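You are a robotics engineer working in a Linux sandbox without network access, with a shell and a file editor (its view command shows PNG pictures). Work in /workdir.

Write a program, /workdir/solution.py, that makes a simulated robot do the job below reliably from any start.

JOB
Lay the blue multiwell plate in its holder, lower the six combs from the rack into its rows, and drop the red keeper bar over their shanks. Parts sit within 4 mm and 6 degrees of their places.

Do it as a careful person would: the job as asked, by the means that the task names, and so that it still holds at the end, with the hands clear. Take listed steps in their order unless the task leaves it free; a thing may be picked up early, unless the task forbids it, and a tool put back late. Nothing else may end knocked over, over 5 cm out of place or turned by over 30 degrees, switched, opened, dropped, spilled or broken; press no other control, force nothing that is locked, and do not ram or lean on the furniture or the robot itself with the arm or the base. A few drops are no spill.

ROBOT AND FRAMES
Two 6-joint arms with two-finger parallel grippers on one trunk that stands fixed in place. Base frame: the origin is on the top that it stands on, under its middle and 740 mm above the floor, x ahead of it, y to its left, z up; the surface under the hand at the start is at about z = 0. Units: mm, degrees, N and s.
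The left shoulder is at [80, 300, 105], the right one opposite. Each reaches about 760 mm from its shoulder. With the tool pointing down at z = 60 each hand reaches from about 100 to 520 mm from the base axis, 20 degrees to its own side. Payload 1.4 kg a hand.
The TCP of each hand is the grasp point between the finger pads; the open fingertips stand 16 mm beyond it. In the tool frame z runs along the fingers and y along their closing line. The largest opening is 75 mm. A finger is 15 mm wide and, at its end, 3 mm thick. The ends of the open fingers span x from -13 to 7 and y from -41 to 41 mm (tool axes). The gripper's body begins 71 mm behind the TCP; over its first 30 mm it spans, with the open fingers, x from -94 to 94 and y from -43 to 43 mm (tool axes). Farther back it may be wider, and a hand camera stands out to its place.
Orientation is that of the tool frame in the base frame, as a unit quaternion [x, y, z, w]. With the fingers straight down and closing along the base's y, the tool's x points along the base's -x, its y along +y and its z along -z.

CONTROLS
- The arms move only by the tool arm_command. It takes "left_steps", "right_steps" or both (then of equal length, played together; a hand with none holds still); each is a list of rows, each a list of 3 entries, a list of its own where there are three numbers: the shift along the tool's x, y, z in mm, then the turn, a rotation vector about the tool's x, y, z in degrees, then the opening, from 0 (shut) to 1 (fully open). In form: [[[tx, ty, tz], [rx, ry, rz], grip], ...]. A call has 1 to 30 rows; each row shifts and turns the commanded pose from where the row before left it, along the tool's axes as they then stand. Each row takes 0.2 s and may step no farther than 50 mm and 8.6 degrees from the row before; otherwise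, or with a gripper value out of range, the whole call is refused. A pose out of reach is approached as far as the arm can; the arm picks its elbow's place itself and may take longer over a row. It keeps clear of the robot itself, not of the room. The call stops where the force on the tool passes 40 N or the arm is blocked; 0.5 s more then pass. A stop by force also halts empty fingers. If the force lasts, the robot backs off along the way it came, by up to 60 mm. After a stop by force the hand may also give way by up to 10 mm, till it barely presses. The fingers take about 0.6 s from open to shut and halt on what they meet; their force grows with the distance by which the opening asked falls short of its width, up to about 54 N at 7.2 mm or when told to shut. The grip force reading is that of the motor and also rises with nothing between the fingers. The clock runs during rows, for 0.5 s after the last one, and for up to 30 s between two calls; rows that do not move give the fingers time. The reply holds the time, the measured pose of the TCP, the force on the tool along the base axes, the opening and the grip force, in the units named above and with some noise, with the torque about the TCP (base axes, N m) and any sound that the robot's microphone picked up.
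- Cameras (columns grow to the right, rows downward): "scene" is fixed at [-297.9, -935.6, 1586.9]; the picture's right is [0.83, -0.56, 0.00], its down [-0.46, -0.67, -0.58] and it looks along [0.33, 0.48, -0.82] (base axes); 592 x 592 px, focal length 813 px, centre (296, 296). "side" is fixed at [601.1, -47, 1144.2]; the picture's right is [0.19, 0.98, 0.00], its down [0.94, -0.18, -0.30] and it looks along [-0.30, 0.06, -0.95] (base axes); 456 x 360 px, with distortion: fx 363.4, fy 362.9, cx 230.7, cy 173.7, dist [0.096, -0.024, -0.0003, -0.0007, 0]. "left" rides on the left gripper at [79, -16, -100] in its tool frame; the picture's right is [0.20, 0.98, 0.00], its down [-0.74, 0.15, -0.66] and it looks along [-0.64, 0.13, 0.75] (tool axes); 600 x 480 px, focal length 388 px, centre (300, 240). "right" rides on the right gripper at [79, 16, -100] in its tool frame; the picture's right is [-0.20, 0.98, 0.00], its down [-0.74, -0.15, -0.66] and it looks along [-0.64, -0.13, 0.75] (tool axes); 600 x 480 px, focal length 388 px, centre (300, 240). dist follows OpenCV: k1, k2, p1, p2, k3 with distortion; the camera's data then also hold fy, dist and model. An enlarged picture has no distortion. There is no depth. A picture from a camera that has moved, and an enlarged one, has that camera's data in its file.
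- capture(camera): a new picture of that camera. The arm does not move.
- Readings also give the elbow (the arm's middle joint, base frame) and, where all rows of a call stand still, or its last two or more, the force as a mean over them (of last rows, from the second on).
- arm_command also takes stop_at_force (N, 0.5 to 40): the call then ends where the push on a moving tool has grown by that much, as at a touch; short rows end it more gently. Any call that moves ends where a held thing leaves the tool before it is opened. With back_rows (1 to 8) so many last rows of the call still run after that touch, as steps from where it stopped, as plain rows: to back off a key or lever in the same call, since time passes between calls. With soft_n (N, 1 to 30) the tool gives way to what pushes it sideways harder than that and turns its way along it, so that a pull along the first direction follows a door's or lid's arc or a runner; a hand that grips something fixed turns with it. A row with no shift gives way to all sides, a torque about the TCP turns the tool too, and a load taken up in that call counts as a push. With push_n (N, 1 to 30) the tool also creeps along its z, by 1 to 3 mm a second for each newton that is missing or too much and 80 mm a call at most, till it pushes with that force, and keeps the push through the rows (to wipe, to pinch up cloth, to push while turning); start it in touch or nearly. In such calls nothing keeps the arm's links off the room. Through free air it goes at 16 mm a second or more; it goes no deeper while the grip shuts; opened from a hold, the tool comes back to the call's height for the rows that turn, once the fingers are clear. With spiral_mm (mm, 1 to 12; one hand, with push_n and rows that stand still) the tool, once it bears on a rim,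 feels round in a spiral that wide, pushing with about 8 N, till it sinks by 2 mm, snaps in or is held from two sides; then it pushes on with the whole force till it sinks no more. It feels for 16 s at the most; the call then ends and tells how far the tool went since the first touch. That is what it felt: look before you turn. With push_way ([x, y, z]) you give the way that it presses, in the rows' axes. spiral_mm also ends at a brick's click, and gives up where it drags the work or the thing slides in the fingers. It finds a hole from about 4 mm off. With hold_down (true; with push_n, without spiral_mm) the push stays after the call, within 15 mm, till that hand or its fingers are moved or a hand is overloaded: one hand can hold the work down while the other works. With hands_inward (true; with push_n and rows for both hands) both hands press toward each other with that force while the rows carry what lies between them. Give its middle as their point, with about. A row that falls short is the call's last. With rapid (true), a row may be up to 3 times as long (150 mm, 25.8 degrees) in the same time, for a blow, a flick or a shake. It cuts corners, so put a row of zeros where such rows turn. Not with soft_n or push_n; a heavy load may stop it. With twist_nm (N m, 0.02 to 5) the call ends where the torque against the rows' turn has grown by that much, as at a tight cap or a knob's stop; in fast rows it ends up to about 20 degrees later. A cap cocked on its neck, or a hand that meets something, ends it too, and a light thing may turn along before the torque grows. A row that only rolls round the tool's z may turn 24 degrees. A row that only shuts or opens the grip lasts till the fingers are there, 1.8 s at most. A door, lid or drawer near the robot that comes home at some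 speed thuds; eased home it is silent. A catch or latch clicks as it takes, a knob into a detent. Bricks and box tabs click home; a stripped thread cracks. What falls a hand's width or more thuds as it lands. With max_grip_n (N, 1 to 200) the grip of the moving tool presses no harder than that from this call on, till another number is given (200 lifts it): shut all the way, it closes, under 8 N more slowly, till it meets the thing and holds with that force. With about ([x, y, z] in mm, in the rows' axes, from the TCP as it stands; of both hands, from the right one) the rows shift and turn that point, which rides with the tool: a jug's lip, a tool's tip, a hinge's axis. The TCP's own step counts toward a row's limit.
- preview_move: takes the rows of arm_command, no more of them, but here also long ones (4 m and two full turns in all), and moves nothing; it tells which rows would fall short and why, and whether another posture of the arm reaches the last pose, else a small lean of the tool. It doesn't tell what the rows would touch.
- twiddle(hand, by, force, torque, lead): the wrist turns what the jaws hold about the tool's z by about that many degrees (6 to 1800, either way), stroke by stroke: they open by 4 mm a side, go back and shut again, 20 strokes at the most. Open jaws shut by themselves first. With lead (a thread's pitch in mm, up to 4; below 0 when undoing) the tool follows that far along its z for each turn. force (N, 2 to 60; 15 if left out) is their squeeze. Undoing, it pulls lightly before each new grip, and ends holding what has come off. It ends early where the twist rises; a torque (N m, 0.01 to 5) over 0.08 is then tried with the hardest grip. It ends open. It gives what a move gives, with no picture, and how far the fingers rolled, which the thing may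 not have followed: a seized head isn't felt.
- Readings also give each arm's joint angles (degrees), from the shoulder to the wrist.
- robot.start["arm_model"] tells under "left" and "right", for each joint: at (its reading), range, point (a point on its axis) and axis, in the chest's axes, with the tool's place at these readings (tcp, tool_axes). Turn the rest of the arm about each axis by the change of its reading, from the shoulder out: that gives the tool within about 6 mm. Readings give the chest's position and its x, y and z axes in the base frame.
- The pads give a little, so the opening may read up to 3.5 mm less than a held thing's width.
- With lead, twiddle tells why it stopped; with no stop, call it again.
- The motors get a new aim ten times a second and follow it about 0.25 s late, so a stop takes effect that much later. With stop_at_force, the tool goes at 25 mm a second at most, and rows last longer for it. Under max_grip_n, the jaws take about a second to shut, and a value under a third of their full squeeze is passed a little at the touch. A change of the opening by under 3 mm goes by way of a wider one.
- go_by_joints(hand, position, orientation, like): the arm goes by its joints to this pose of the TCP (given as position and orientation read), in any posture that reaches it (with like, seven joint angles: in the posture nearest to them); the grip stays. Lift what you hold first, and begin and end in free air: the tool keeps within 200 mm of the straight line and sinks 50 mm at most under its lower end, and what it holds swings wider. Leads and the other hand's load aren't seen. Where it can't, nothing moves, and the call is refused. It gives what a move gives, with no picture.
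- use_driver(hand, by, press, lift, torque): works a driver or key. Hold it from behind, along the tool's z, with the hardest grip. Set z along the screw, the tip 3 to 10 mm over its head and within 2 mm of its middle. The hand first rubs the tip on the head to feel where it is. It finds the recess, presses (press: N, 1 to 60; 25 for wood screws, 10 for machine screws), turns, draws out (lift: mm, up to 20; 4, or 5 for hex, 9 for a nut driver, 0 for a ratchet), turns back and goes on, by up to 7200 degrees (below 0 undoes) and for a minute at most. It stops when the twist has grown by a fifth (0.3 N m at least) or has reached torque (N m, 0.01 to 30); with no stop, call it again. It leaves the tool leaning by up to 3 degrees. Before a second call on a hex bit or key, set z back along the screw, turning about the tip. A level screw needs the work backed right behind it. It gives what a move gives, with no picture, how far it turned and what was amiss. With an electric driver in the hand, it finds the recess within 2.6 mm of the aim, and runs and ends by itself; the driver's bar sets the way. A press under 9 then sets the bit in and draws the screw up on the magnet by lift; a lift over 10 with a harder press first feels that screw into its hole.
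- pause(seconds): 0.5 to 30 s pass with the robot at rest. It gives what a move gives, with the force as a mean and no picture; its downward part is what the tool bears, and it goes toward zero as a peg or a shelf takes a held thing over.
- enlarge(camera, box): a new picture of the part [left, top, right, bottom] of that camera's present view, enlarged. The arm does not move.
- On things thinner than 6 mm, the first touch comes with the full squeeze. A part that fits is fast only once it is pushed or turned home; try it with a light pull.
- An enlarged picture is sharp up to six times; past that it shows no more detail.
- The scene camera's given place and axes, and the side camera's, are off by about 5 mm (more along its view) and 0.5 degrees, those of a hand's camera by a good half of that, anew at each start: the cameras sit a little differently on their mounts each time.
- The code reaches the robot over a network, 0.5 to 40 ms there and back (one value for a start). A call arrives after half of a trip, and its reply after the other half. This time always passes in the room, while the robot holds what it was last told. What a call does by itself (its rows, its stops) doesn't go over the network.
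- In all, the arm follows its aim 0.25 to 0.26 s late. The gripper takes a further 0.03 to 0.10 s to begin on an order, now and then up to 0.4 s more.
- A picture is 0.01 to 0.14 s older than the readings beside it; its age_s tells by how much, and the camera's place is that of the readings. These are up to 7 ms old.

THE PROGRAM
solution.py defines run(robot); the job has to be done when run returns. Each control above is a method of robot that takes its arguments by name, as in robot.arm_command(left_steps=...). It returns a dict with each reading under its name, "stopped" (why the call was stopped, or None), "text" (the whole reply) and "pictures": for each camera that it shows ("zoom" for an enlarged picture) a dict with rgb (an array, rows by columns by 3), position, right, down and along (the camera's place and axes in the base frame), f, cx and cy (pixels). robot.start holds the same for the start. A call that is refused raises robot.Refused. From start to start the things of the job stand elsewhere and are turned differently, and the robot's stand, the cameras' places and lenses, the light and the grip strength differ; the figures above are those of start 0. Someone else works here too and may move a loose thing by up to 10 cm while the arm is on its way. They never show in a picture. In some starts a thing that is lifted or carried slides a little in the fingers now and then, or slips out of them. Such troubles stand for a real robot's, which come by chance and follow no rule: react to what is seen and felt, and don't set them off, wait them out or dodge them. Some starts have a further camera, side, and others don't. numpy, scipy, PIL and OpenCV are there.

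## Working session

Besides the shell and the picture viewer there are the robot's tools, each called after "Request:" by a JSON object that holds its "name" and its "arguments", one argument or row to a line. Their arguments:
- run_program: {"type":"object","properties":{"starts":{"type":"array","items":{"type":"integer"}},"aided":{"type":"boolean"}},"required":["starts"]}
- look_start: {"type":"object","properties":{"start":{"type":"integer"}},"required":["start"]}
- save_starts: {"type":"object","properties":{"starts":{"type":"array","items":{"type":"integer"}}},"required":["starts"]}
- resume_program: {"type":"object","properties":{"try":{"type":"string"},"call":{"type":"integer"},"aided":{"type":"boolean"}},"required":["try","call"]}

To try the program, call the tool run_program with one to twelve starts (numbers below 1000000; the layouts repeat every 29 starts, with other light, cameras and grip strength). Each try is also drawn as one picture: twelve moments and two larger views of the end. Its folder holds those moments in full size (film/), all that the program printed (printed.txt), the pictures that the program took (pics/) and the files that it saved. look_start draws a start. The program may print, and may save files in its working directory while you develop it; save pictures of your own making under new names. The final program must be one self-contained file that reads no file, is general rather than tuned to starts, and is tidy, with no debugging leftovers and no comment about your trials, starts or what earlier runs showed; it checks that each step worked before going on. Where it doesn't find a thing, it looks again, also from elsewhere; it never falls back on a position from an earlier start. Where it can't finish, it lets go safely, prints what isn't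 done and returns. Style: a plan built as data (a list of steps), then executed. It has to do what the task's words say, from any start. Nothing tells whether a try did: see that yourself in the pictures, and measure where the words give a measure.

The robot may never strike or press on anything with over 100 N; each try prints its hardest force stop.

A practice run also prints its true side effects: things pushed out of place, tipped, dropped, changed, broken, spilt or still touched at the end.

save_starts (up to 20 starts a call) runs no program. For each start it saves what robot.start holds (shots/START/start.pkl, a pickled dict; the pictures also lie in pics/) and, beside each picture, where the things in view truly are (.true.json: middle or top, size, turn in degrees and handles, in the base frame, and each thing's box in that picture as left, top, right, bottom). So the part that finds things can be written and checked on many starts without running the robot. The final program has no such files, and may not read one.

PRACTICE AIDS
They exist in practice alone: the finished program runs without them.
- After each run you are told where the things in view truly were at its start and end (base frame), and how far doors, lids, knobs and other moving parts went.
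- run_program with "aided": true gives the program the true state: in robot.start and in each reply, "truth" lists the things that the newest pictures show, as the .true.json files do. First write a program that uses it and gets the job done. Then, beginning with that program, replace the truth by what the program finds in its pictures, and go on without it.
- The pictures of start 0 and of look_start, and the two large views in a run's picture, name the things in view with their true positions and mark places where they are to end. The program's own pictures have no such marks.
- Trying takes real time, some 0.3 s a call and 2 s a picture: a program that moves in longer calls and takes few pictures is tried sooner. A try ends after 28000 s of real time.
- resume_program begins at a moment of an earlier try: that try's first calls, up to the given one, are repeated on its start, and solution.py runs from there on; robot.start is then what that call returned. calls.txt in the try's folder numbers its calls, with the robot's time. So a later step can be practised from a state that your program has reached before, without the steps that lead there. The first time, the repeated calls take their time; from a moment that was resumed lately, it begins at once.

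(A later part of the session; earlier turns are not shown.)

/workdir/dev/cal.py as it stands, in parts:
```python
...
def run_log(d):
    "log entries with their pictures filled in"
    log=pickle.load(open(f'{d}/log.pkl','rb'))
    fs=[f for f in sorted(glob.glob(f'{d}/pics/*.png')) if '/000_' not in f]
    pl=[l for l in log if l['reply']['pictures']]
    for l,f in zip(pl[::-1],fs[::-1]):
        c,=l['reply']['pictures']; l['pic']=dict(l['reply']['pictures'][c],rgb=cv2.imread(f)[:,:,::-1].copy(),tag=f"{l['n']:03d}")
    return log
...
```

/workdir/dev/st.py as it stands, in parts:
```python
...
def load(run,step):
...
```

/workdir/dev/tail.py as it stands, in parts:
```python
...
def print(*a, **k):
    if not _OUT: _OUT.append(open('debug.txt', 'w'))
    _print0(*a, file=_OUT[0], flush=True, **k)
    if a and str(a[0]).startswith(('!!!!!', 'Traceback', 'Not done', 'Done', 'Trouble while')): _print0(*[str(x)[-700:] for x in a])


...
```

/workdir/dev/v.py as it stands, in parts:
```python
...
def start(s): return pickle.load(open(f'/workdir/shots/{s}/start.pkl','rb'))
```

```bash
cd /workdir; cat dev/b1.py; cat dev/rp.py; cat dev/build.sh; ls dev
```

```text
"dry run of the bar step for random bar places, with clearances along the whole path"
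from dry import *
import dry
np.set_printoptions(suppress=True,precision=1,linewidth=200)
def send(self,commands,**k):
    self.command=commands[-1]; self.q=self.aim
    if self.side=='right': PATH.extend((T,self.load is not None and self.load.held,self.opening) for T in commands)
Arm.send=send
def case(i):
    global PATH; rnd=np.random.default_rng(i); PATH=[]
    H=level(rnd.choice([258,308]),rnd.choice([-22,-72]),76)
    loaded=box(-114,114,-128,128,-76,11),box(-90,90,-100,100,0,44),box(-85,85,-9,9,0,76)
    things=[Solid(apply(H,c)) for c in loaded]; robot=[Solid(circle(x,y,0,45)+circle(x,y,200,45)) for x,y in((0,0),(60,-300))]
    pts=np.mgrid[-93:94:15.5,-16:17:16,0:15:14].reshape(3,-1).T
    while True:
        B=level(rnd.uniform(130,480),rnd.uniform(-600,-100),0,rnd.uniform(0,180)) if i%2 else level(rnd.uniform(130,260),rnd.uniform(-300,-100),0,rnd.uniform(0,180))
        if i==0: B,H=level(152,-137,0,129),level(308,-22,76); things=[Solid(apply(H,c)) for c in loaded]; break
        if distance(apply(B,pts),things+robot)>20 and norm(B[:2,3]-(60,-300))>150: break
    job=Job(Fake(start(0))); job.holder.T=H; job.plate.T=H@level(0,0,0,-90)
    for c,j in zip(job.combs,SIX): c.T=job.plate.T@pose((0,-ROW_PITCH*j,SEAT_Z))
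    job.hand_view=lambda a:None; job.register=lambda *a:True; job.check_hold=lambda *a:None; job.find=lambda arm,body,*a,**k:setattr(body,'T',B)
    job.put=lambda *a:None
    take0=job.take
    def take(arm,part,g): arm.gap=31; take0(arm,part,g); job.g=g; job.B=part.T
    job.take=take; job.clear_hands(); PATH.clear()
    try: job.drop_bar(); r='ok'
    except Trouble as e: r=str(e)
    hand=np.vstack([np.linspace(c[:,None],c,5).reshape(-1,3) for c in job.right.hand(47)])
    dh=min([distance(apply(T,hand),things) for T,h,o in PATH]+[99]); dr=min([distance(apply(T,hand),robot) for T,h,o in PATH]+[99])
    db=min([distance(apply(T@h,pts),things) for T,h,o in PATH if h is not False and h is not None]+[99]); dbr=min([distance(apply(T@h,pts),robot) for T,h,o in PATH if h is not False and h is not None]+[99])
    g=getattr(job,'g',np.eye(4))
    return r=='ok' and min(dh,db,dr,dbr)>6,f"{i} H{H[:2,3]} B{flat(getattr(job,'B',B)).round()} {r} along {g[0,3]:.0f} lean {180-tilt_of(g):.0f} hand {dh:.0f}/{dr:.0f} bar {db:.0f}/{dbr:.0f}"
from multiprocessing import Pool
with Pool(2) as p: R=p.map(case,range(int(sys.argv[2])))
print(R[0][1]); print(sum(r[0] for r in R[::2]),sum(r[0] for r in R[1::2]),'of',len(R)//2)
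for ok,l in R:
    if not ok: print(l)
"replay a logged run from a step with its own code; hook(G) may patch things"
import sys,pickle,numpy as np
from cal import run_log
class End(BaseException): pass
def replay(run,step,hook,last=None):
    d='/workdir/runs/'+run; log=run_log(d); G={}
    exec(compile(open(d+'/solution.py').read().split('# ================================================================ dev')[0],run,'exec'),G)
    st=pickle.load(open(f'{d}/state_{step}.pkl','rb'))
    class R:
        start=pickle.load(open(d+'/start.pkl','rb')); i=st['n']
        class Refused(Exception): pass
        def __getattr__(s,name):
            def call(**k):
                if last and s.i>=last: raise End
                e=log[s.i]; s.i+=1
                assert e['name']==name,(run,e['n'],name)
                r=dict(e['reply'])
                if 'pic' in e: r['pictures']={c:e['pic'] for c in r['pictures']}
                return r
            return call
    job=G['Job'](R())
    bodies={b.name:b for b in [job.holder,job.plate,job.rack,job.bar]+job.combs}
    un=lambda p: bodies[p[1]] if p[0]=='B' else [bodies[n] for n in p[1]] if p[0]=='L' else p[1]
    for n,T in st['T'].items(): bodies[n].T=T
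    for a in (job.left,job.right): a.__dict__.update({k:un(v) for k,v in st['arms'][a.side].items()})
    job.__dict__.update({k:un(v) for k,v in st['job'].items()})
    hook(G,job); name,f,*a=G['PLAN'][step]
    try: G['attempt'](job,f,a)
    except End: pass
    return job
if __name__=='__main__':
    np.set_printoptions(suppress=True,precision=1,linewidth=200)
    def hook(G,job):
        off=G['Part'].off
        def spy(s,goal):
            r=off(s,goal); print(job.robot.i,s.name,np.round(r,1),G['between'](goal,s.T),'plate',job.plate.T[:3,3],G['turn_of'](job.plate.T@G['level'](0,0,0,90))); return r
        G['Part'].off=spy
    replay(sys.argv[1],int(sys.argv[2]),hook)
#!/bin/bash
# build.sh final | build.sh [LAST] [runs/NNN_startK STEP]
cd /workdir
cat src/*.py > solution.py
[ "$1" = final ] && exit
cat dev/tail.py >> solution.py
echo "LAST = ${1:-99}" >> solution.py
if [ -n "$2" ]; then echo "RESUME = ('$2', $3)" >> solution.py; python -c "import pickle;print('resume at call',pickle.load(open('$2/state_$3.pkl','rb'))['n'])"; else echo "RESUME = None" >> solution.py; fi
python -m py_compile solution.py
b1.py
base.py
build.sh
c1.py
c2.py
c3.py
c4.py
c5.py
c6.py
cal.py
cal1.pkl
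combT.pkl
dry.py
ed.py
ev.py
g1.py
g2.py
h1.py
h2.py
h3.py
h4.py
h5.py
holdset.py
k.py
k2.py
m1.py
m2.py
m3.py
m4.py
m5.py
mont.py
moves.py
p1.py
plateset.py
r1.py
replay.py
rp.py
shares.py
st.py
stats.py
t.py
t2.py
t3.py
tail.py
tile.py
u.py
v.py
v_old.py
x1.py
```

```bash
cd /workdir; sed -n 1040,1105p runs/022_start53/debug.txt | cut -c1-220; sed -n 295,345p runs/022_start53/calls.txt | cut -c1-200
```

```text
   fit 310_zoom: keeper bar 30/0.97 | cam 
   fit 308_right: keeper bar 76/0.89, holder 30/1.00, plate 0/0.00, comb 1 110/0.79, comb 2 75/0.70, comb 3 29/0.81, comb 4 0/0.00, comb 5 0/0.00, comb 6 0/0.00 | cam [-0.2  0.2  0.1 -0.   0.   0.1]
      keeper bar [317.4 -40.4 164.7 | -2.1 -9.1 1.3] truth off [ 7.3 -0.2 -0.4] yaw 0.3 tilt 9
   fit 309_left: keeper bar 118/0.98 | cam 
   fit 310_zoom: keeper bar 30/0.97 | cam 
   fit 308_right: keeper bar 76/0.89, holder 30/1.00, plate 0/0.00, comb 1 110/0.79, comb 2 76/0.71, comb 3 30/0.83, comb 4 0/0.00, comb 5 0/0.00, comb 6 0/0.00 | cam [-0.4 -2.1 -0.8  0.3 -0.5  0.9]
      keeper bar [317.4 -40.4 164.7 | -2.3 -9.1 1.3] truth off [ 7.3 -0.2 -0.4] yaw 0.3 tilt 9
   fit 309_left: keeper bar 91/0.77 | cam 
   fit 310_zoom: keeper bar 1/0.05 | cam 
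   fit 308_right: keeper bar 77/0.91, holder 20/0.61, plate 0/0.00, comb 1 70/0.49, comb 2 34/0.33, comb 3 8/0.24, comb 4 0/0.00, comb 5 0/0.00, comb 6 0/0.00 | cam [ 2.6 -0.6 -0.9 -0.4 -0.5  0.2]
      keeper bar [315.4 -35.0 167.0 | -2.5 -9.2 0.8] truth off [5.3 5.2 1.9] yaw -0.2 tilt 9
   fit 309_left: keeper bar 124/1.00 | cam 
   fit 310_zoom: keeper bar 3/0.08 | cam 
   fit 308_right: keeper bar 80/0.94, holder 24/0.83, plate 0/0.00, comb 1 88/0.62, comb 2 50/0.47, comb 3 17/0.47, comb 4 0/0.00, comb 5 0/0.00, comb 6 0/0.00 | cam [-4.2  1.3  1.   0.6 -0.2  1. ]
      keeper bar [318.9 -42.3 163.7 | -2.6 -8.8 1.3] truth off [ 8.8 -2.1 -1.4] yaw 0.3 tilt 9
   fit 309_left: holder 195/0.84, plate 92/0.85, comb 1 100/0.67, comb 2 115/0.73, comb 3 109/0.65, comb 4 95/0.59, comb 5 110/0.70, comb 6 283/0.87, keeper bar 117/0.97 | cam [ 0.  -0.  -0.1  0.  -0.   0. ]
   fit 310_zoom: holder 155/0.82, plate 64/0.74, comb 1 123/0.80, comb 2 120/0.79, comb 3 104/0.87, comb 4 75/0.88, comb 5 42/0.86, comb 6 8/0.62, keeper bar 30/0.97 | cam [ 0.2 -0.1 -0.3  0.   0.   0. ]
   fit 308_right: holder 30/1.00, plate 0/0.00, comb 1 110/0.79, comb 2 78/0.73, comb 3 28/0.80, comb 4 0/0.00, comb 5 0/0.00, comb 6 0/0.00, keeper bar 76/0.89 | cam [-0.1  0.1 -0.1 -0.  -0.  -0. ]
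      plate [315.3 -23.2 76.1 | 0.6 -0.1 -90.1] truth off [ 7.2 -0.2 -0.4] yaw -0.1 tilt 0
      comb 6 [240.3 -22.2 5.3 | 0.2 -0.1 -90.2] truth off [ 7.1 -1.  -0.7] yaw -0.2 tilt 0
      right error [-0.7 -0.1  0.4 -1.1 -0.2  0.9 -0.2  1.2]
!!!!! step 9 call 310: the right hand can't reach a pose on its way
Trouble: the right hand can't reach a pose on its way
311 t=447.1 l at [176.5 137.4 223.8] miss [ 0.6 -0.3 -2.2  0.1 -0.1 -0.2] gap 75.0 F [-0.6, -0.1, -0.7]  
Trouble: the right hand can't reach a pose on its way
312 t=448.1 l at [176.5 137.4 223.8] miss [ 0.6 -0.3 -2.2  0.1 -0.1 -0.2] gap 75.0 F [0.2, 0.4, -0.7]  
313 t=451.4 r at [ 427.5 -194.3  188.3] miss [ 0.1 -0.9 -2.4 -0.4 -0.8 -0.3] gap 31.5 F [-0.3, 0.1, -3.4]  
315 t=459.7 r at [125.7 -94.1 158.2] miss [ 1.2  1.3 -0.7  0.2  0.2 -0.7] gap 31.5 F [0.4, 1.1, -1.5]  
316 t=461.8 r at [123.3 -95.1  59.3] miss [-1.3  0.4  0.4 -0.   0.3 -0.4] gap 31.5 F [-0.8, -0.7, -1.3]  
317 t=462.8 r at [123.3 -95.1  59.2] miss [-1.3  0.4  0.1 -0.   0.3 -0.4] gap 31.5 F [0.3, 1.3, -1.2]  
318 t=463.7 r at [123.8 -95.7  57.8] miss [-0.8 -0.3 -1.3  0.   0.2  0. ] gap 31.5 F [0.9, 1.3, -1.0]  
319 t=465.0 r at [123.6 -95.6  39.4] miss [-0.9 -0.1  0.4  0.4  0.   0.1] gap 31.5 F [0.0, 0.4, -0.7]  
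320 t=466.3 r at [124.9 -96.5  22.7] miss [ 0.4 -1.   3.8 -0.  -0.1 -0.1] gap 31.5 F [-1.0, -0.1, 1.1]  
321 t=467.2 r at [125.5 -97.   19.9] miss [ 1.  -1.6  2.  -0.4 -0.3  0. ] gap 31.5 F [-1.1, 0.2, 0.5]  
322 t=468.2 r at [126.  -97.3  19.9] miss [ 0.5 -0.2  0.  -0.1 -0.1 -0.1] gap 31.5 F [-0.4, 0.6, 0.6]  
323 t=469.7 r at [126.4 -97.5  19.5] miss [ 0.9 -0.4 -0.4 -0.1 -0.1  0.4] gap 47.6 F [0.4, 1.0, -0.8]  
324 t=471.4 r at [126.8 -98.3  56.6] miss [ 1.3 -1.2 -3.3 -0.3 -0.   0.5] gap 47.6 F [-0.8, -0.4, -1.0]  
325 t=475.5 r at [127.2 -97.5 223. ] miss [ 0.4  0.8 -2.  -0.1  0.2 -0.2] gap 47.6 F [0.2, -0.3, -2.8]  
326 t=478.9 r at [ 174.9 -182.2  225.7] miss [-0.2  0.1 -0.4 -0.1  0.2  0.1] gap 74.5 F [-0.3, -1.5, -2.5]  
===== step 9 drop the keeper bar over the shanks (after call 326)
327 t=479.9 l at [176.5 137.4 224.2] miss [ 0.6 -0.3 -1.8  0.1 -0.2 -0.2] gap 75.0 F [0.3, 0.2, -0.7]  
   fit 328_left: holder 196/0.84 | cam [-0.2 -0.   0.1 -0.   0.1  0.2]
      left error [ 0.4 -0.3  0.6 -1.3  1.7 -0.5 -0.6 -4.7]
   fit 328_left: keeper bar 12/0.19 | cam 
   fit 329_zoom: keeper bar 27/0.31 | cam 
      keeper bar [316.6 -27.3 115.6 | 0.2 0.6 -0.5] truth off [164.7 111.7 115.6] yaw 50.5 tilt 0
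330 t=481.5 r at [ 123.6 -195.4  176.4] miss [ 2.1  1.8  1.4  0.2 -0.3  0. ] gap 74.5 F [1.4, 0.0, -0.4]  
   seek keeper bar in 331_right: 200/1.00 [162.7 -137.7 -1.3 | -0.1 0.4 129.3] off [ 4.7 -1.3 -1.3 -0.2 -0.3 -0.3] 2.5s
   fit 331_right: keeper bar 200/1.00 | cam [-1.6  2.1 -0.4  0.1 -0.1 -0. ]
      keeper bar [160.9 -136.1 -0.0 | -0.0 0.0 129.3] truth off [ 8.9  2.9 -0. ] yaw 0.3 tilt 0
      right error [-0.4  0.   0.4 -1.2  0.1  0.9 -1.1  1.6]
332 t=488.0 r at [ 130.2 -100.   166.7] miss [ 1.  -2.6 -1.2 -0.7 -0.1 -0.6] gap 74.5 F [-1.0, -0.7, -1.3]  
333 t=489.4 r at [ 150.4 -124.3  102.2] miss [-0.2 -0.9  0.8 -0.6  0.1  0.1] gap 47.6 F [-0.4, 0.7, 2.1]  
   seek keeper bar in 334_right: 97/0.99 [159.7 -137.6 3.2 | -0.3 0.4 129.4] off [-1.2 -1.5  3.2 -0.1 -0.4  0.1] 0.7s
   fit 334_right: keeper bar 97/0.99 | cam [-3.2 -1.2  0.3 -0.2  0.2  0.2]
      keeper bar [157.0 -137.9 0.0 | -0.0 0.0 129.5] truth off [5.  1.1 0. ] yaw 0.5 tilt 0
      right error [-0.4  0.2  1.  -1.5 -0.4  0.8 -1.1  1.7]
335 t=491.9 r at [ 128.1 -102.4   42.2] miss [0.1 0.4 1.  0.  0.2 0.1] gap 47.6 F [1.2, 1.5, 1.5]  
   seek keeper bar in 336_right: 103/0.99 [154.5 -136.5 -2.4 | 0.2 -0.7 129.6] off [-2.5  1.4 -2.4  0.4  0.7  0.1] 0.5s
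   fit 336_right: keeper bar 103/0.99 | cam [ 0.1  0.3 -0.1  0.1 -0.1 -0. ]
      keeper bar [157.2 -137.5 -0.0 | -0.0 -0.0 129.4] truth off [ 5.2  1.5 -0. ] yaw 0.4 tilt 0
      right error [-0.4  0.1  0.6 -1.   0.4  0.9 -1.1  1.7]
337 t=493.4 r at [ 129.1 -103.    41.2] miss [ 0.9 -0.7  0.1 -0.3 -0.1 -0.1] gap 47.6 F [0.4, 0.2, 0.5]  
338 t=494.8 r at [125.8 -99.4  19. ] miss [ 0.4 -0.5  1.  -0.  -0.1 -0.1] gap 47.6 F [0.3, -0.7, 0.6]  
339 t=496.3 r at [ 125.8 -100.1   17.9] miss [ 0.4 -1.2 -0.1 -0.  -0.1 -0.2] gap 31.5 F [0.4, -0.4, 1.0]  
340 t=499.1 r at [ 126.  -100.4  156.3] miss [ 0.1 -0.4 -1.6 -0.1  0.1  0.3] gap 31.5 F [-1.3, -0.7, -2.4]  
295 422.9 s arm_command
296 423.8 s arm_command
297 425.4 s arm_command
298 428.1 s arm_command
299 428.2 s capture
300 432.8 s arm_command
301 435.4 s arm_command
302 435.4 s capture
303 435.7 s capture
304 435.8 s enlarge
305 440.8 s arm_command
306 441.8 s arm_command
307 441.8 s capture
308 441.9 s capture
309 442.0 s capture
310 442.1 s enlarge
311 447.1 s arm_command
312 448.1 s arm_command
313 451.4 s arm_command
314 458.0 s arm_command
315 459.7 s arm_command
316 461.8 s arm_command
317 462.8 s arm_command
318 463.7 s arm_command
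319 465.0 s arm_command
320 466.3 s arm_command
321 467.2 s arm_command
322 468.2 s arm_command
323 469.7 s arm_command
324 471.4 s arm_command
325 475.5 s arm_command
326 478.9 s arm_command
327 479.9 s arm_command
328 479.9 s capture
329 480.0 s enlarge
330 481.5 s arm_command
331 481.5 s capture
332 488.0 s arm_command
333 489.4 s arm_command
334 489.4 s capture
335 491.9 s arm_command
336 491.9 s capture
337 493.4 s arm_command
338 494.8 s arm_command
339 496.3 s arm_command
340 499.1 s arm_command
341 499.1 s capture
342 503.7 s arm_command
343 506.2 s arm_command
344 506.2 s capture
345 506.4 s capture
```

```bash
cd /workdir; grep -n "===== step 9" runs/022_start53/debug.txt; awk '/===== step 9/{f=1} f' runs/022_start53/debug.txt | grep -v "^   fit" | head -50 | cut -c1-220
```

```text
969:===== step 9 drop the keeper bar over the shanks (after call 284)
1031:===== step 9 drop the keeper bar over the shanks (after call 305)
1079:===== step 9 drop the keeper bar over the shanks (after call 326)
===== step 9 drop the keeper bar over the shanks (after call 284)
285 t=406.3 l at [177.5 135.1 225.1] miss [ 1.6 -2.6 -0.9 -0.2 -0.4 -0.6] gap 75.0 F [0.7, 0.2, 1.3]  
   seek keeper bar in 286_zoom: 27/0.14 [599.6 -332.4 14.0 | -1.8 -1.5 20.4] off [249.6 137.6  14.   -1.5  -1.8  20.4] 2.6s
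   seek keeper bar in 287_zoom: 67/1.00 [160.2 -132.6 -11.8 | 0.7 -0.9 -51.1] off [-59.8  37.4 -11.8   0.3  -1.2 -51.1] 3.7s
288 t=415.1 r at [129.4 -99.9 167.9] miss [ 0.9 -1.9 -0.1 -0.2 -0.1 -0.6] gap 75.0 F [-0.6, -1.1, -1.5]  
289 t=416.4 r at [ 150.3 -124.8  101.9] miss [ 0.7 -0.6  0.4 -0.7 -0.  -0.3] gap 46.9 F [-0.1, 1.3, 1.0]  
   seek keeper bar in 290_right: 105/0.99 [158.1 -134.8 5.1 | 1.0 0.2 129.3] off [-1.7  2.1  5.1 -0.8  0.7  0.4] 0.9s
      keeper bar [161.2 -130.9 0.1 | 0.0 0.0 130.0] truth off [9.2 6.1 0.1] yaw 1.0 tilt 0
      right error [-0.3  0.1  1.  -2.6  0.1  0.3 -1.1  1.6]
291 t=419.0 r at [131.6 -96.7  42. ] miss [-0.3 -0.7  0.8  0.   0.1 -0.2] gap 46.9 F [0.4, -0.2, -0.3]  
   seek keeper bar in 292_right: 105/0.98 [157.9 -129.6 -1.8 | -1.0 -0.8 130.1] off [-3.2  1.2 -1.9  1.3 -0.3  0.1] 1.9s
      keeper bar [156.9 -134.7 0.0 | 0.0 -0.0 129.7] truth off [4.9 2.3 0. ] yaw 0.7 tilt 0
      right error [-0.4  0.1  0.7 -1.3  0.5  0.8 -1.1  1.6]
293 t=420.7 r at [ 128.3 -100.7   40.3] miss [ 0.4 -1.1 -0.9 -0.5  0.2 -0.3] gap 46.9 F [-1.3, 0.4, -1.1]  
294 t=421.6 r at [ 127.9 -100.6   40.6] miss [ 0.  -0.9 -0.6 -0.2  0.   0.1] gap 46.9 F [-0.2, 1.2, 0.8]  
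295 t=422.9 r at [125.  -95.6  19.7] miss [-0.   0.6  1.7  0.4 -0.1  0.3] gap 46.9 F [0.2, 0.3, 1.4]  
296 t=423.8 r at [124.7 -96.3  17.5] miss [-0.3 -0.  -0.5  0.   0.1  0. ] gap 46.9 F [0.2, 0.1, 0.0]  
297 t=425.4 r at [124.8 -96.7  17.1] miss [-0.2 -0.5 -0.9 -0.1  0.1 -0.1] gap 31.5 F [0.2, 1.2, 0.5]  
298 t=428.1 r at [124.4 -96.1 155.4] miss [-0.4  0.6 -1.8 -0.2  0.2  0.1] gap 31.5 F [0.0, -1.0, -3.4]  
      keeper bar [155.5 -133.7 137.4 | 0.5 -0.5 129.9] truth off [ 7.6  2.3 -1.6] yaw 0.9 tilt 0
300 t=432.8 r at [ 425.7 -193.2  188.6] miss [ 0.2  0.  -0.8 -0.1  0.1  0.1] gap 31.5 F [-5.8, 0.0, -4.6]  
301 t=435.4 r at [363.9 -37.9 188.9] miss [ -1.3 -14.5  -0.4  -3.    0.3   1.2] gap 31.5 F [-2.3, -4.7, -3.6]  
      keeper bar [316.3 -39.9 163.8 | -2.8 -7.8 1.4] truth off [ 5.3  0.5 -1.3] yaw 0.4 tilt 9
      keeper bar [315.7 -39.0 165.0 | -2.7 -1.3 -2.4] truth off [5.5 1.4 0. ] yaw -3.4 tilt 9
      keeper bar [306.4 -36.9 174.4 | -3.2 -0.7 2.5] truth off [-3.7  3.5  9.4] yaw 1.5 tilt 9
      keeper bar [316.6 -40.0 162.6 | -2.6 -8.6 1.5] truth off [ 5.6  0.3 -2.5] yaw 0.5 tilt 9
      left error [ 0.4 -0.4  0.8 -1.4  1.8 -0.4 -0.9 -4.3]
   seek keeper bar in 303_left: 105/0.99 [317.8 -41.0 164.5 | -2.6 -8.9 0.9] off [ 1.2 -1.   1.9  0.  -0.3 -0.6] 0.6s
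      keeper bar [317.7 -40.6 164.6 | -2.1 -9.2 1.2] truth off [ 6.5 -0.4 -0.5] yaw 0.2 tilt 9
      keeper bar [317.7 -40.6 164.6 | -2.1 -9.2 1.2] truth off [ 6.6 -0.4 -0.5] yaw 0.2 tilt 9
      keeper bar [315.6 -35.1 167.0 | -2.3 -9.3 0.7] truth off [4.5 5.1 1.9] yaw -0.3 tilt 9
      keeper bar [320.6 -44.7 162.7 | -2.8 -8.8 1.5] truth off [ 9.5 -4.4 -2.3] yaw 0.5 tilt 9
      plate [315.3 -23.4 76.2 | 0.6 -0.1 -90.1] truth off [ 7.2 -0.3 -0.3] yaw -0.1 tilt 0
      comb 5 [271.6 -24.1 5.4 | 0.4 -0.1 -90.2] truth off [ 8.1 -1.  -0.6] yaw -0.2 tilt 0
      comb 6 [240.4 -22.5 5.2 | 0.1 -0.1 -90.2] truth off [ 7.2 -1.4 -0.8] yaw -0.2 tilt 0
      right error [-0.7 -0.1  0.4 -1.1 -0.2  1.  -0.2  0.9]
!!!!! step 9 call 304: the right hand can't reach a pose on its way
Trouble: the right hand can't reach a pose on its way
305 t=440.8 l at [176.6 137.  222.3] miss [ 0.8 -0.7 -3.8 -0.   0.2  0.2] gap 75.0 F [-0.9, 0.4, -1.3]  
===== step 9 drop the keeper bar over the shanks (after call 305)
306 t=441.8 l at [176.6 137.  222.3] miss [ 0.8 -0.7 -3.8 -0.   0.2  0.2] gap 75.0 F [-0.9, 0.1, -1.2]  
      keeper bar [317.9 -40.7 164.4 | -2.1 -9.2 1.2] truth off [ 7.7 -0.5 -0.7] yaw 0.2 tilt 9
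      left error [ 0.5 -0.3  0.6 -1.4  1.8 -0.7 -0.7 -4.8]
   seek keeper bar in 309_left: 121/0.99 [317.1 -39.9 164.9 | -2.5 -8.7 0.5] off [-0.8  0.9  0.5 -0.4  0.5 -0.8] 0.6s
      keeper bar [317.4 -40.4 164.7 | -2.1 -9.1 1.3] truth off [ 7.3 -0.2 -0.4] yaw 0.3 tilt 9
      keeper bar [317.4 -40.4 164.7 | -2.3 -9.1 1.3] truth off [ 7.3 -0.2 -0.4] yaw 0.3 tilt 9
      keeper bar [315.4 -35.0 167.0 | -2.5 -9.2 0.8] truth off [5.3 5.2 1.9] yaw -0.2 tilt 9
      keeper bar [318.9 -42.3 163.7 | -2.6 -8.8 1.3] truth off [ 8.8 -2.1 -1.4] yaw 0.3 tilt 9
      plate [315.3 -23.2 76.1 | 0.6 -0.1 -90.1] truth off [ 7.2 -0.2 -0.4] yaw -0.1 tilt 0
      comb 6 [240.3 -22.2 5.3 | 0.2 -0.1 -90.2] truth off [ 7.1 -1.  -0.7] yaw -0.2 tilt 0
```

```bash
cd /workdir/dev; OMP_NUM_THREADS=1 python - <<'E'
from cal import run_log
log=run_log('/workdir/runs/022_start53')
for e in log:
    if e['n'] in (298,300,301,313,340,342,343,347,348):
        print(e['n'],e['name'],e['reply']['text'][:900].replace('\n',' | '));print()
import pickle
s=pickle.load(open('/workdir/runs/022_start53/start.pkl','rb'))
print(s['arm_model']['right']['range'])
E
sed -n 1100,1140p ../runs/022_start53/debug.txt | grep -v "^   fit" | cut -c1-200
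```

```text
298 arm_command time_s: 428.1 | left_position: [172.1, 140.9, 222.6] | left_orientation: [0.383, 0.89, -0.112, 0.221] | left_ft_force: [0.3, 0.0, 0.3] | left_ft_torque: [0.01, -0.04, -0.05] | left_finger_gap: 75.0 | left_finger_force: 0.0 | left_joint angles: [55.0, -28.3, 0.0, 104.5, 75.3, 92.3, 7.8] | left_elbow: [0.2, 386.0, 337.0] | right_position: [122.2, -99.0, 159.1] | right_orientation: [0.892, -0.409, -0.178, -0.075] | right_ft_force: [0.0, -1.0, -3.4] | right_ft_torque: [0.11, 0.03, 0.02] | right_finger_gap: 31.5 | right_finger_force: 51.9 | right_joint angles: [67.1, -17.5, 0.0, 110.8, 77.0, 69.8, -62.0] | right_elbow: [37.0, -355.0, 357.0] | right joints allow a turn about the tool's z of: [200.0, -50.0] | chest position: [-0.2, -0.1, 105.0] | chest axes: [[1.0, 0.0, 0.0], [0.0, 1.0, 0.0], [0.0, 0.0, 1.0]]

300 arm_command time_s: 432.8 | left_position: [172.1, 141.0, 222.5] | left_orientation: [0.383, 0.89, -0.112, 0.22] | left_ft_force: [0.0, -0.6, 0.8] | left_ft_torque: [0.02, 0.01, -0.01] | left_finger_gap: 75.0 | left_finger_force: 0.1 | left_joint angles: [55.0, -28.3, 0.0, 104.5, 75.4, 92.3, 7.8] | left_elbow: [0.2, 386.0, 337.0] | right_position: [422.7, -192.9, 192.6] | right_orientation: [-0.011, 0.983, 0.001, 0.182] | right_ft_force: [-5.8, 0.0, -4.6] | right_ft_torque: [0.0, -0.11, 0.04] | right_finger_gap: 31.5 | right_finger_force: 52.0 | right_joint angles: [17.3, 16.3, 0.0, 70.3, 73.2, 95.8, 14.9] | right_elbow: [150.0, -271.9, 358.1] | right joints allow a turn about the tool's z of: [100.0, -140.0] | chest position: [-0.2, -0.1, 105.0] | chest axes: [[1.0, 0.0, 0.0], [0.0, 1.0, 0.0], [0.0, 0.0, 1.0]]

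301 arm_command time_s: 435.4 | left_position: [172.0, 141.0, 222.5] | left_orientation: [0.383, 0.89, -0.112, 0.22] | left_ft_force: [-0.2, -0.6, -0.3] | left_ft_torque: [0.0, -0.02, -0.04] | left_finger_gap: 75.0 | left_finger_force: 0.1 | left_joint angles: [55.0, -28.4, 0.0, 104.5, 75.4, 92.3, 7.8] | left_elbow: [0.2, 386.0, 337.0] | right_position: [359.9, -39.8, 193.0] | right_orientation: [-0.025, 0.983, -0.024, 0.179] | right_ft_force: [-2.3, -4.7, -3.6] | right_ft_torque: [-0.02, 0.05, 0.26] | right_finger_gap: 31.5 | right_finger_force: 51.8 | right_joint angles: [43.6, 26.7, 0.0, 54.9, 84.6, 105.7, 38.8] | right_elbow: [160.2, -203.8, 340.9] | right joints allow a turn about the tool's z of: [70.0, -160.0] | chest position: [-0.2, -0.1, 105.0] | chest axes: [[1.0, 0.0, 0.0], [0.0, 1.0, 0.0], [0.0, 0.0, 1.0]]

313 arm_command time_s: 451.4 | left_position: [171.7, 142.9, 223.9] | left_orientation: [0.384, 0.889, -0.111, 0.222] | left_ft_force: [-0.5, 0.3, -1.8] | left_ft_torque: [-0.02, 0.01, 0.03] | left_finger_gap: 75.0 | left_finger_force: 0.2 | left_joint angles: [54.9, -28.7, 0.0, 104.3, 75.8, 92.4, 7.7] | left_elbow: [-1.2, 387.1, 337.0] | right_position: [424.0, -194.0, 192.5] | right_orientation: [-0.008, 0.994, -0.003, 0.105] | right_ft_force: [-0.3, 0.1, -3.4] | right_ft_torque: [0.02, -0.11, -0.03] | right_finger_gap: 31.5 | right_finger_force: 52.0 | right_joint angles: [16.1, 27.0, 0.0, 54.2, 87.3, 93.6, 14.8] | right_elbow: [194.1, -261.3, 339.9] | right joints allow a turn about the tool's z of: [100.0, 0.0] | chest position: [-0.2, -0.1, 105.0] | chest axes: [[1.0, 0.0, 0.0], [0.0, 1.0, 0.0], [0.0, 0.0, 1.0]]

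340 arm_command time_s: 499.1 | left_position: [171.8, 143.0, 224.2] | left_orientation: [0.384, 0.889, -0.111, 0.222] | left_ft_force: [0.9, -0.2, -0.4] | left_ft_torque: [-0.02, 0.0, -0.02] | left_finger_gap: 75.0 | left_finger_force: 0.1 | left_joint angles: [54.9, -28.7, 0.0, 104.2, 75.8, 92.4, 7.7] | left_elbow: [-1.2, 387.1, 337.0] | right_position: [124.3, -102.5, 159.8] | right_orientation: [0.892, -0.409, -0.176, -0.08] | right_ft_force: [-1.3, -0.7, -2.4] | right_ft_torque: [0.03, 0.04, -0.01] | right_finger_gap: 31.5 | right_finger_force: 52.2 | right_joint angles: [66.3, -18.3, 0.0, 111.2, 77.2, 69.9, -62.7] | right_elbow: [34.9, -358.1, 356.0] | right joints allow a turn about the tool's z of: [200.0, -50.0] | chest position: [-0.2, -0.1, 105.0] | chest axes: [[1.0, 0.0, 0.0], [0.0, 1.0, 0.0], [0.0, 0.0, 1.0]]

342 arm_command time_s: 503.7 | left_position: [171.8, 143.0, 224.2] | left_orientation: [0.384, 0.889, -0.111, 0.222] | left_ft_force: [0.3, -0.8, 0.0] | left_ft_torque: [-0.01, -0.01, 0.0] | left_finger_gap: 75.0 | left_finger_force: 0.0 | left_joint angles: [54.9, -28.6, 0.0, 104.2, 75.8, 92.4, 7.7] | left_elbow: [-1.2, 387.1, 337.0] | right_position: [420.6, -193.2, 192.5] | right_orientation: [-0.011, 0.983, -0.003, 0.183] | right_ft_force: [-1.8, -0.8, -2.4] | right_ft_torque: [0.01, -0.11, 0.0] | right_finger_gap: 31.5 | right_finger_force: 52.3 | right_joint angles: [17.6, 15.8, 0.0, 70.8, 73.2, 96.4, 15.2] | right_elbow: [148.1, -272.1, 358.9] | right joints allow a turn about the tool's z of: [100.0, -140.0] | chest position: [-0.2, -0.1, 105.0] | chest axes: [[1.0, 0.0, 0.0], [0.0, 1.0, 0.0], [0.0, 0.0, 1.0]]

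343 arm_command time_s: 506.2 | left_position: [171.8, 143.0, 224.2] | left_orientation: [0.384, 0.889, -0.111, 0.222] | left_ft_force: [-0.5, -0.5, 0.7] | left_ft_torque: [-0.02, 0.03, 0.0] | left_finger_gap: 75.0 | left_finger_force: 0.0 | left_joint angles: [54.9, -28.6, 0.0, 104.2, 75.8, 92.4, 7.7] | left_elbow: [-1.2, 387.1, 337.0] | right_position: [360.8, -25.9, 192.3] | right_orientation: [-0.01, 0.983, -0.004, 0.186] | right_ft_force: [-1.6, -1.3, -2.8] | right_ft_torque: [0.04, -0.12, 0.01] | right_finger_gap: 31.5 | right_finger_force: 52.0 | right_joint angles: [44.5, 27.1, 0.0, 54.7, 82.8, 105.0, 41.3] | right_elbow: [160.0, -202.2, 340.2] | right joints allow a turn about the tool's z of: [70.0, -170.0] | chest position: [-0.2, -0.1, 105.0] | chest axes: [[1.0, 0.0, 0.0], [0.0, 1.0, 0.0], [0.0, 0.0, 1.0]]

347 arm_command time_s: 511.4 | left_position: [171.8, 143.0, 224.2] | left_orientation: [0.383, 0.89, -0.11, 0.222] | left_ft_force: [0.3, 0.0, -0.3] | left_ft_torque: [0.0, 0.0, 0.03] | left_finger_gap: 75.0 | left_finger_force: 0.1 | left_joint angles: [54.9, -28.6, 0.0, 104.2, 75.8, 92.4, 7.7] | left_elbow: [-1.2, 387.1, 337.0] | right_position: [361.4, -27.0, 180.6] | right_orientation: [-0.009, 0.988, -0.011, 0.156] | right_ft_force: [0.0, -0.3, -1.6] | right_ft_torque: [0.0, -0.1, -0.01] | right_finger_gap: 31.5 | right_finger_force: 52.0 | right_joint angles: [43.5, 29.8, 0.0, 53.0, 84.8, 103.1, 41.0] | right_elbow: [168.9, -196.2, 334.0] | right joints allow a turn about the tool's z of: [70.0, -160.0] | chest position: [-0.2, -0.1, 105.0] | chest axes: [[1.0, 0.0, 0.0], [0.0, 1.0, 0.0], [0.0, 0.0, 1.0]]

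348 arm_command time_s: 512.3 | left_position: [171.8, 143.0, 224.2] | left_orientation: [0.383, 0.89, -0.11, 0.222] | left_ft_force: [-0.3, -0.4, 0.5] | left_ft_torque: [-0.03, 0.05, 0.01] | left_finger_gap: 75.0 | left_finger_force: 0.0 | left_joint angles: [54.9, -28.6, 0.0, 104.2, 75.8, 92.4, 7.7] | left_elbow: [-1.2, 387.1, 337.0] | right_position: [360.5, -26.8, 179.5] | right_orientation: [-0.011, 0.989, -0.008, 0.15] | right_ft_force: [-1.8, -0.7, -2.8] | right_ft_torque: [0.03, -0.11, -0.07] | right_finger_gap: 31.5 | right_finger_force: 51.8 | right_joint angles: [43.4, 29.9, 0.0, 52.9, 85.0, 102.3, 40.7] | right_elbow: [170.1, -196.0, 333.9] | right joints allow a turn about the tool's z of: [70.0, -160.0] | chest position: [-0.2, -0.1, 105.0] | chest axes: [[1.0, 0.0, 0.0], [0.0, 1.0, 0.0], [0.0, 0.0, 1.0]]

[[-148.0, 173.0], [-88.0, 118.0], [0.0, 0.0], [2.0, 175.0], [-88.0, 88.0], [2.0, 178.0], [-118.0, 118.0]]
      keeper bar [157.2 -137.5 -0.0 | -0.0 -0.0 129.4] truth off [ 5.2  1.5 -0. ] yaw 0.4 tilt 0
      right error [-0.4  0.1  0.6 -1.   0.4  0.9 -1.1  1.7]
337 t=493.4 r at [ 129.1 -103.    41.2] miss [ 0.9 -0.7  0.1 -0.3 -0.1 -0.1] gap 47.6 F [0.4, 0.2, 0.5]  
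338 t=494.8 r at [125.8 -99.4  19. ] miss [ 0.4 -0.5  1.  -0.  -0.1 -0.1] gap 47.6 F [0.3, -0.7, 0.6]  
339 t=496.3 r at [ 125.8 -100.1   17.9] miss [ 0.4 -1.2 -0.1 -0.  -0.1 -0.2] gap 31.5 F [0.4, -0.4, 1.0]  
340 t=499.1 r at [ 126.  -100.4  156.3] miss [ 0.1 -0.4 -1.6 -0.1  0.1  0.3] gap 31.5 F [-1.3, -0.7, -2.4]  
      keeper bar [156.4 -137.4 137.7 | 0.5 -0.5 129.6] truth off [ 6.5  0.6 -1.3] yaw 0.6 tilt 0
342 t=503.7 r at [ 422.8 -193.6  188.5] miss [-0.4  0.2 -1.4 -0.2  0.2  0.3] gap 31.5 F [-1.8, -0.8, -2.4]  
343 t=506.2 r at [364.1 -24.5 188.2] miss [ 0.1 -1.  -1.7 -0.2 -0.3  0.2] gap 31.5 F [-1.6, -1.3, -2.8]  
      keeper bar [317.7 -24.4 165.6 | -0.3 -4.1 -0.3] truth off [ 7.2 -1.4 -2.4] yaw -0.3 tilt 4
      left error [ 0.4 -0.3  0.5 -1.3  1.7 -0.6 -0.4 -4.7]
   seek keeper bar in 345_left: 115/1.00 [322.0 -28.1 166.1 | -0.8 -4.9 0.5] off [ 4.3 -3.7  0.5 -0.5 -0.8  0.8] 0.5s
      keeper bar [318.1 -22.8 167.9 | 0.2 -4.0 -0.5] truth off [ 7.6  0.2 -0.1] yaw -0.5 tilt 4
      keeper bar [318.2 -23.6 167.9 | -0.1 -4.7 -0.1] truth off [ 7.7 -0.6 -0.1] yaw -0.1 tilt 4
      keeper bar [317.7 -22.8 167.9 | 0.0 -4.1 -0.4] truth off [ 7.2  0.2 -0.1] yaw -0.4 tilt 4
      keeper bar [325.4 -31.9 164.5 | -1.8 -4.9 1.3] truth off [14.8 -8.7 -3.5] yaw 1.3 tilt 4
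      keeper bar [318.2 -22.6 167.8 | 0.4 -4.1 -0.5] truth off [ 7.7  0.3 -0.3] yaw -0.5 tilt 4
      comb 6 [240.3 -22.0 5.4 | 0.2 -0.1 -90.3] truth off [ 7.1 -0.8 -0.6] yaw -0.3 tilt 0
      right error [-0.5 -0.   0.3 -1.  -0.2  1.2 -0.4  1.8]
347 t=511.4 r at [365.4 -24.3 178.4] miss [ 1.4 -0.9 -0.4 -0.4 -0.6 -0.4] gap 31.5 F [0.0, -0.3, -1.6]  
348 t=512.3 r at [364.5 -24.1 177.3] miss [ 0.5 -0.7 -1.5 -0.1  0.1 -0.1] gap 31.5 F [-1.8, -0.7, -2.8]  
      keeper bar [316.0 -23.9 158.0 | -0.2 -0.3 -0.4] truth off [ 7.9 -0.8 -1. ] yaw -0.4 tilt 0
```

```bash
cd /workdir; cat src/10_geom.py src/20_shapes.py src/30_parts.py
```

```text
"""Lay the multiwell plate in its holder, lower the six combs into its rows, and drop the keeper bar over them.

Things are found by fitting the outlines of their shapes to the edges in the pictures. The arms' readings are only
roughly true, so a held part is lined up with its place by sight: by its own hand's camera, by the other hand's and
by the scene camera. The steps are listed in PLAN at the end; each checks its result, and is tried again if it fails.
"""
from itertools import product

import cv2
import numpy as np
from numpy.lib.stride_tricks import sliding_window_view
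from scipy.linalg import block_diag
from scipy.sparse.csgraph import dijkstra
from scipy.spatial import ConvexHull, cKDTree
from scipy.spatial.transform import Rotation

inv = np.linalg.inv
norm = np.linalg.norm


# ---------------------------------------------------------------- poses (4 x 4, mm and degrees)

def pose(p=(0, 0, 0), rotvec=(0, 0, 0)):
    T = np.eye(4)
    T[:3, :3] = cv2.Rodrigues(np.radians(np.array(rotvec, float)))[0]
    T[:3, 3] = p
    return T


def level(x, y, z, yaw=0.0):
    return pose((x, y, z), (0, 0, yaw))


def shifted(T, x=0.0, y=0.0, z=0.0):
    return pose((x, y, z)) @ T


def tool_pose(p, heading, lean):
    """Fingers down, their tips swung out by `lean` toward the compass direction `heading`."""
    return level(*p, heading) @ pose(rotvec=(0, 180 - lean, 0))


def apply(T, points):
    return np.asarray(points, float) @ T[:3, :3].T + T[:3, 3]


def turn_of(T):
    return np.degrees(cv2.Rodrigues(T[:3, :3])[0].ravel())


def yaw_of(T):
    return np.degrees(np.arctan2(T[1, 0], T[0, 0]))


def tilt_of(T):
    return np.degrees(np.arccos(np.clip(T[2, 2], -1, 1)))


def wrap(angle, period=360.0):
    return (angle + period / 2) % period - period / 2


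def between(A, B):
    """Shift and turn (six numbers, common axes) that take pose A to pose B."""
    return np.r_[B[:3, 3] - A[:3, 3], turn_of(B @ inv(A))]


def moved(T, step):
    """Pose T shifted by step[:3] and turned about its own origin by step[3:], in common axes."""
    out = pose(rotvec=step[3:]) @ T
    out[:3, 3] = T[:3, 3] + step[:3]
    return out


def levelled(T, z):
    return level(T[0, 3], T[1, 3], z, yaw_of(T))


def facing(T, heading):
    """Every part looks the same after half a turn: the one of its two poses whose yaw is nearer the heading."""
    return T if abs(wrap(yaw_of(T) - heading)) <= 90 else T @ level(0, 0, 0, 180)


# ---------------------------------------------------------------- outlines of solids

DARK, BLUE, WELL, RED, BRIGHT, CREAM, ANY = range(7)


class Solid:
    """A convex body. It hides what lies behind it; with a look, its outline is also sought in pictures.

    A capped body has another one lying on its top face; at the `joined` values along `axis` it goes on unbroken.
    """

    def __init__(self, corners, look=None, capped=False, joined=(), axis=2, spacing=5.0):
        hull = ConvexHull(np.array(corners, float))
        self.corners = hull.points[hull.vertices]
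        self.centre = self.corners.mean(0)
        self.radius = norm(self.corners - self.centre, axis=1).max()
        self.planes = np.unique(hull.equations.round(5), axis=0)
        self.look, self.capped, self.spacing = look, capped, spacing
        rows = []
        for i, neighbours in enumerate(hull.neighbors if look is not None else []):
            for k, j in enumerate(neighbours):
                n1, n2 = hull.equations[[i, j], :3]
                a, b = hull.points[np.delete(hull.simplices[i], k)]
                if j > i and n1 @ n2 < 0.9999 and not (a[axis] == b[axis] and a[axis] in joined):
                    rows += [np.r_[p, d, n1, n2] for p, d in dots_along(a, b, spacing)]
        self.edges = np.array(rows).reshape(-1, 4, 3)

    def outline(self, eye):
        p, d, n1, n2 = self.edges.transpose(1, 0, 2)
        grazing = 0.12 * norm(eye - p, axis=1) * self.capped
        front = [(((eye - p) * n).sum(1) > grazing) & ~(self.capped & (n[:, 2] > 0.99)) for n in (n1, n2)]
        keep = front[0] != front[1]
        n = np.where(front[0][:, None], n1, n2)[keep]
        inward = np.cross(n, d[keep])
        inward *= np.sign(((self.centre - p[keep]) * inward).sum(1))[:, None]
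        return p[keep], d[keep], inward


class Rim:
    """A flat closed line on a face; seen from outside, the look lies on its left."""

    def __init__(self, corners, look, normal=(0, 0, 1), spacing=5.0):
        corners = np.array(corners, float)
        rows = [np.r_[p, d] for a, b in zip(corners, np.roll(corners, -1, 0)) for p, d in dots_along(a, b, spacing)]
        self.p, self.d = np.array(rows).reshape(-1, 2, 3).transpose(1, 0, 2)
        self.look, self.normal = look, np.array(normal, float)

    def outline(self, eye):
        ray = eye - self.p
        keep = ray @ self.normal > 0.2 * norm(ray, axis=1)
        return self.p[keep], self.d[keep], np.cross(self.normal, self.d[keep])


def dots_along(a, b, spacing):
    count = max(1, round(norm(b - a) / spacing))
    return [(a + (b - a) * (i + 0.5) / count, (b - a) / norm(b - a)) for i in range(count)]


def box(x0, x1, y0, y1, z0, z1):
    return [(x, y, z) for x in (x0, x1) for y in (y0, y1) for z in (z0, z1)]


def circle(x, y, z, radius, count=16):
    a = (np.arange(count) + 0.5) * 2 * np.pi / count
    return [(x + radius * c, y + radius * s, z) for c, s in zip(np.cos(a), np.sin(a))]


def rod(a, b, radius):
    ball = [p for z in (-0.6, 0.6) for p in circle(0, 0, z * radius, 0.9 * radius, 8)]
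    return np.vstack([np.add(end, ball) for end in (a, b)])


def hole(centre, radius, look, normal=(0, 0, 1), count=10):
    """A round opening or spot in a face that has the given look."""
    across = np.cross(normal, (1, 0, 0))
    ring = np.array(circle(0, 0, 0, radius / np.cos(np.pi / count), count))[::-1]
    return Rim(np.array(centre) + ring[:, :1] * (1, 0, 0) + ring[:, 1:2] * across, look, normal, spacing=99)


def placed(solids, T):
    return [Solid(apply(T, s.corners), s.look, s.capped, spacing=s.spacing) for s in solids]


def distance(points, solids):
    """How far the nearest point is from the solids, at least."""
    return min((points @ s.planes[:, :3].T + s.planes[:, 3]).max(1).min() for s in solids)


def hidden(points, eye, solids):
    """Which points the solids hide from the eye (all in the solids' frame)."""
    out = np.zeros(len(points), bool)
    ray = points - eye
    length = norm(ray, axis=1)
    ray = ray / length[:, None]
    for solid in solids:
        if not isinstance(solid, Solid):
            continue
        along = ray @ (solid.centre - eye)
        near = np.flatnonzero(~out & (norm(solid.centre - eye) ** 2 - along ** 2 < solid.radius ** 2))
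        slope = ray[near] @ solid.planes[:, :3].T
        height = solid.planes[:, :3] @ eye + solid.planes[:, 3] + 0.15
        reach = -height / np.where(np.abs(slope) < 1e-9, 1e-9, slope)
        enter = np.where(slope < 0, reach, 0).max(1)
        leave = np.where(slope >= 0, reach, 1e9).min(1)
        out[near] = (enter < leave) & (enter < length[near])
    return out


# ---------------------------------------------------------------- the parts

WELL_PITCH, ROW_PITCH, RACK_PITCH = 28.3, 30.25, 42.0
RIM_Z, REST_Z, RAIL_Z, RACK_FLOOR_Z, RACK_TOP_Z = 17.3, 35.0, 76.0, 8.0, 46.0
SIX, SEVEN = np.arange(-2.5, 3), np.arange(-3, 4)


def slab(half_x, half_y, z0, z1, radius):
    return [(x + np.sign(x) * (half_x - radius), y + np.sign(y) * (half_y - radius), z)
            for x, y, _ in circle(0, 0, 0, radius) for z in (z0, z1)]


def plate_shape():
    """Origin in the middle of the underside, x along the rows."""
    wells = [hole((WELL_PITCH * i, ROW_PITCH * j, RIM_Z), 8.15, WELL, count=8) for i in SEVEN for j in SIX]
    notch = [(u * x, y, z) for u in (-1, 1) for x, y in ((101, 0), (115, 14.5)) for z in (0, 3)]
    half = np.array([p for p in slab(115, 101.15, 0, 3, 14) if p[1] > 0] + notch)
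    sheet = [Solid(half * (1, v, 1), BLUE, joined=(0,), axis=1, spacing=3.5) for v in (-1, 1)]
    return sheet + [Solid(box(-93, 93, -84, 84, 3, 16))] + wells


def holder_shape():
    """Origin midway between the rails' tops, x along the rails."""
    shape = [Solid(box(-113.35, 113.35, -127.2, 127.2, -73.15, -71.75), BRIGHT, spacing=10)]
    section = ((0, 0), (12.15, 0), (12.15, 4.6), (8, 11), (0, 11))
    for v in (-1, 1):
        shape.append(Solid(box(-113.8, 113.8, 103.25 * v, 127.6 * v, -7.4, 0), ANY, spacing=10))
        for u in (-1, 1):
            side = [(u * x, v * (127.6 - w), z) for x in (65, 113.8) for w, z in section]
            end = [(u * (113.8 - w), v * y, z) for y in (102.8, 115.45) for w, z in section]
            post = circle(84.4 * u, 115.9 * v, -71.75, 6.5) + circle(84.4 * u, 115.9 * v, -7.4, 6.5)
            shape += [Solid(side, DARK, spacing=4), Solid(end, DARK, spacing=4),
                      Solid(post, ANY, joined=(-7.4,), spacing=10)]
    return shape


def comb_shape():
    """Origin on the shank's axis, level with the pipette tips; x along the comb."""
    shape = [Solid(box(-98.75, 98.75, -11.8, 11.8, 93, 104.6), DARK, capped=True),
             Solid(box(-98.75, 98.75, -11.8, 11.8, 104.6, 107.9), ANY, spacing=8),
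             Solid(box(-44.2, 44.2, -10.7, 10.7, 107.9, 113.6), CREAM, spacing=4),
             Solid(circle(0, 0, 114, 7.9) + circle(0, 0, 141, 7.9) + circle(0, 0, 146, 4.7), ANY, spacing=3),
             Rim(circle(0, 0, 146, 4.7, 10), ANY)]
    shape += [Rim(circle(x, 0, 108.4, 3.5, 8), ANY) for x in (-87.9, -64, 64, 87.9)]
    for x in WELL_PITCH * SEVEN:
        shape += [hole((x, 12.2 * v, 98.3), 2.3, DARK, (0, v, 0), 6) for v in (-1, 1)]
        shape += [Solid(circle(x, 0, 0, 1.5, 12) + circle(x, 0, 2.5, 4.1, 12) + circle(x, 0, 14, 4.1, 12), ANY,
                        joined=(0, 2.5, 14), spacing=6),
                  Solid(circle(x, 0, 27, 6.8, 12) + circle(x, 0, 85, 6.8, 12), ANY, joined=(27, 85), spacing=15)]
    return shape


def rack_shape():
    """Origin in the middle of the foot, x along the rows."""
    return [Solid(slab(106, 126, 38, RACK_TOP_Z, 8), BRIGHT, spacing=8), Solid(box(-106, 106, -126, 126, 0, 38))]


def bar_shape():
    """Origin in the middle of the underside, x along the bar."""
    holes = [hole((x, 0, 14), 8.7, ANY, count=14) for x in ROW_PITCH * SIX]
    return [Solid(box(-93, 93, -16, 16, 0, 14), RED, spacing=4)] + holes


def finger_shape(gap):
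    """Both fingers in the tool frame."""
    shape = []
    for v in (-1, 1):
        tip, pad, root = ([(x, v * (gap / 2 + y), z) for x, y in ((front, 0), (back, 0), (front, thick), (back, thin))]
                          for z, front, back, thick, thin in ((14.6, 5.6, -5.8, 2.8, 2.8), (-11.4, 5.7, -26.3, 7.3, 5),
                                                              (-51.4, 7.4, -47.7, 22.4, 12)))
        shape += [Solid(tip + pad, DARK, joined=(-11.4,), spacing=2),
                  Solid(pad + root, DARK, joined=(-11.4, -51.4), spacing=3)]
    return shape
```

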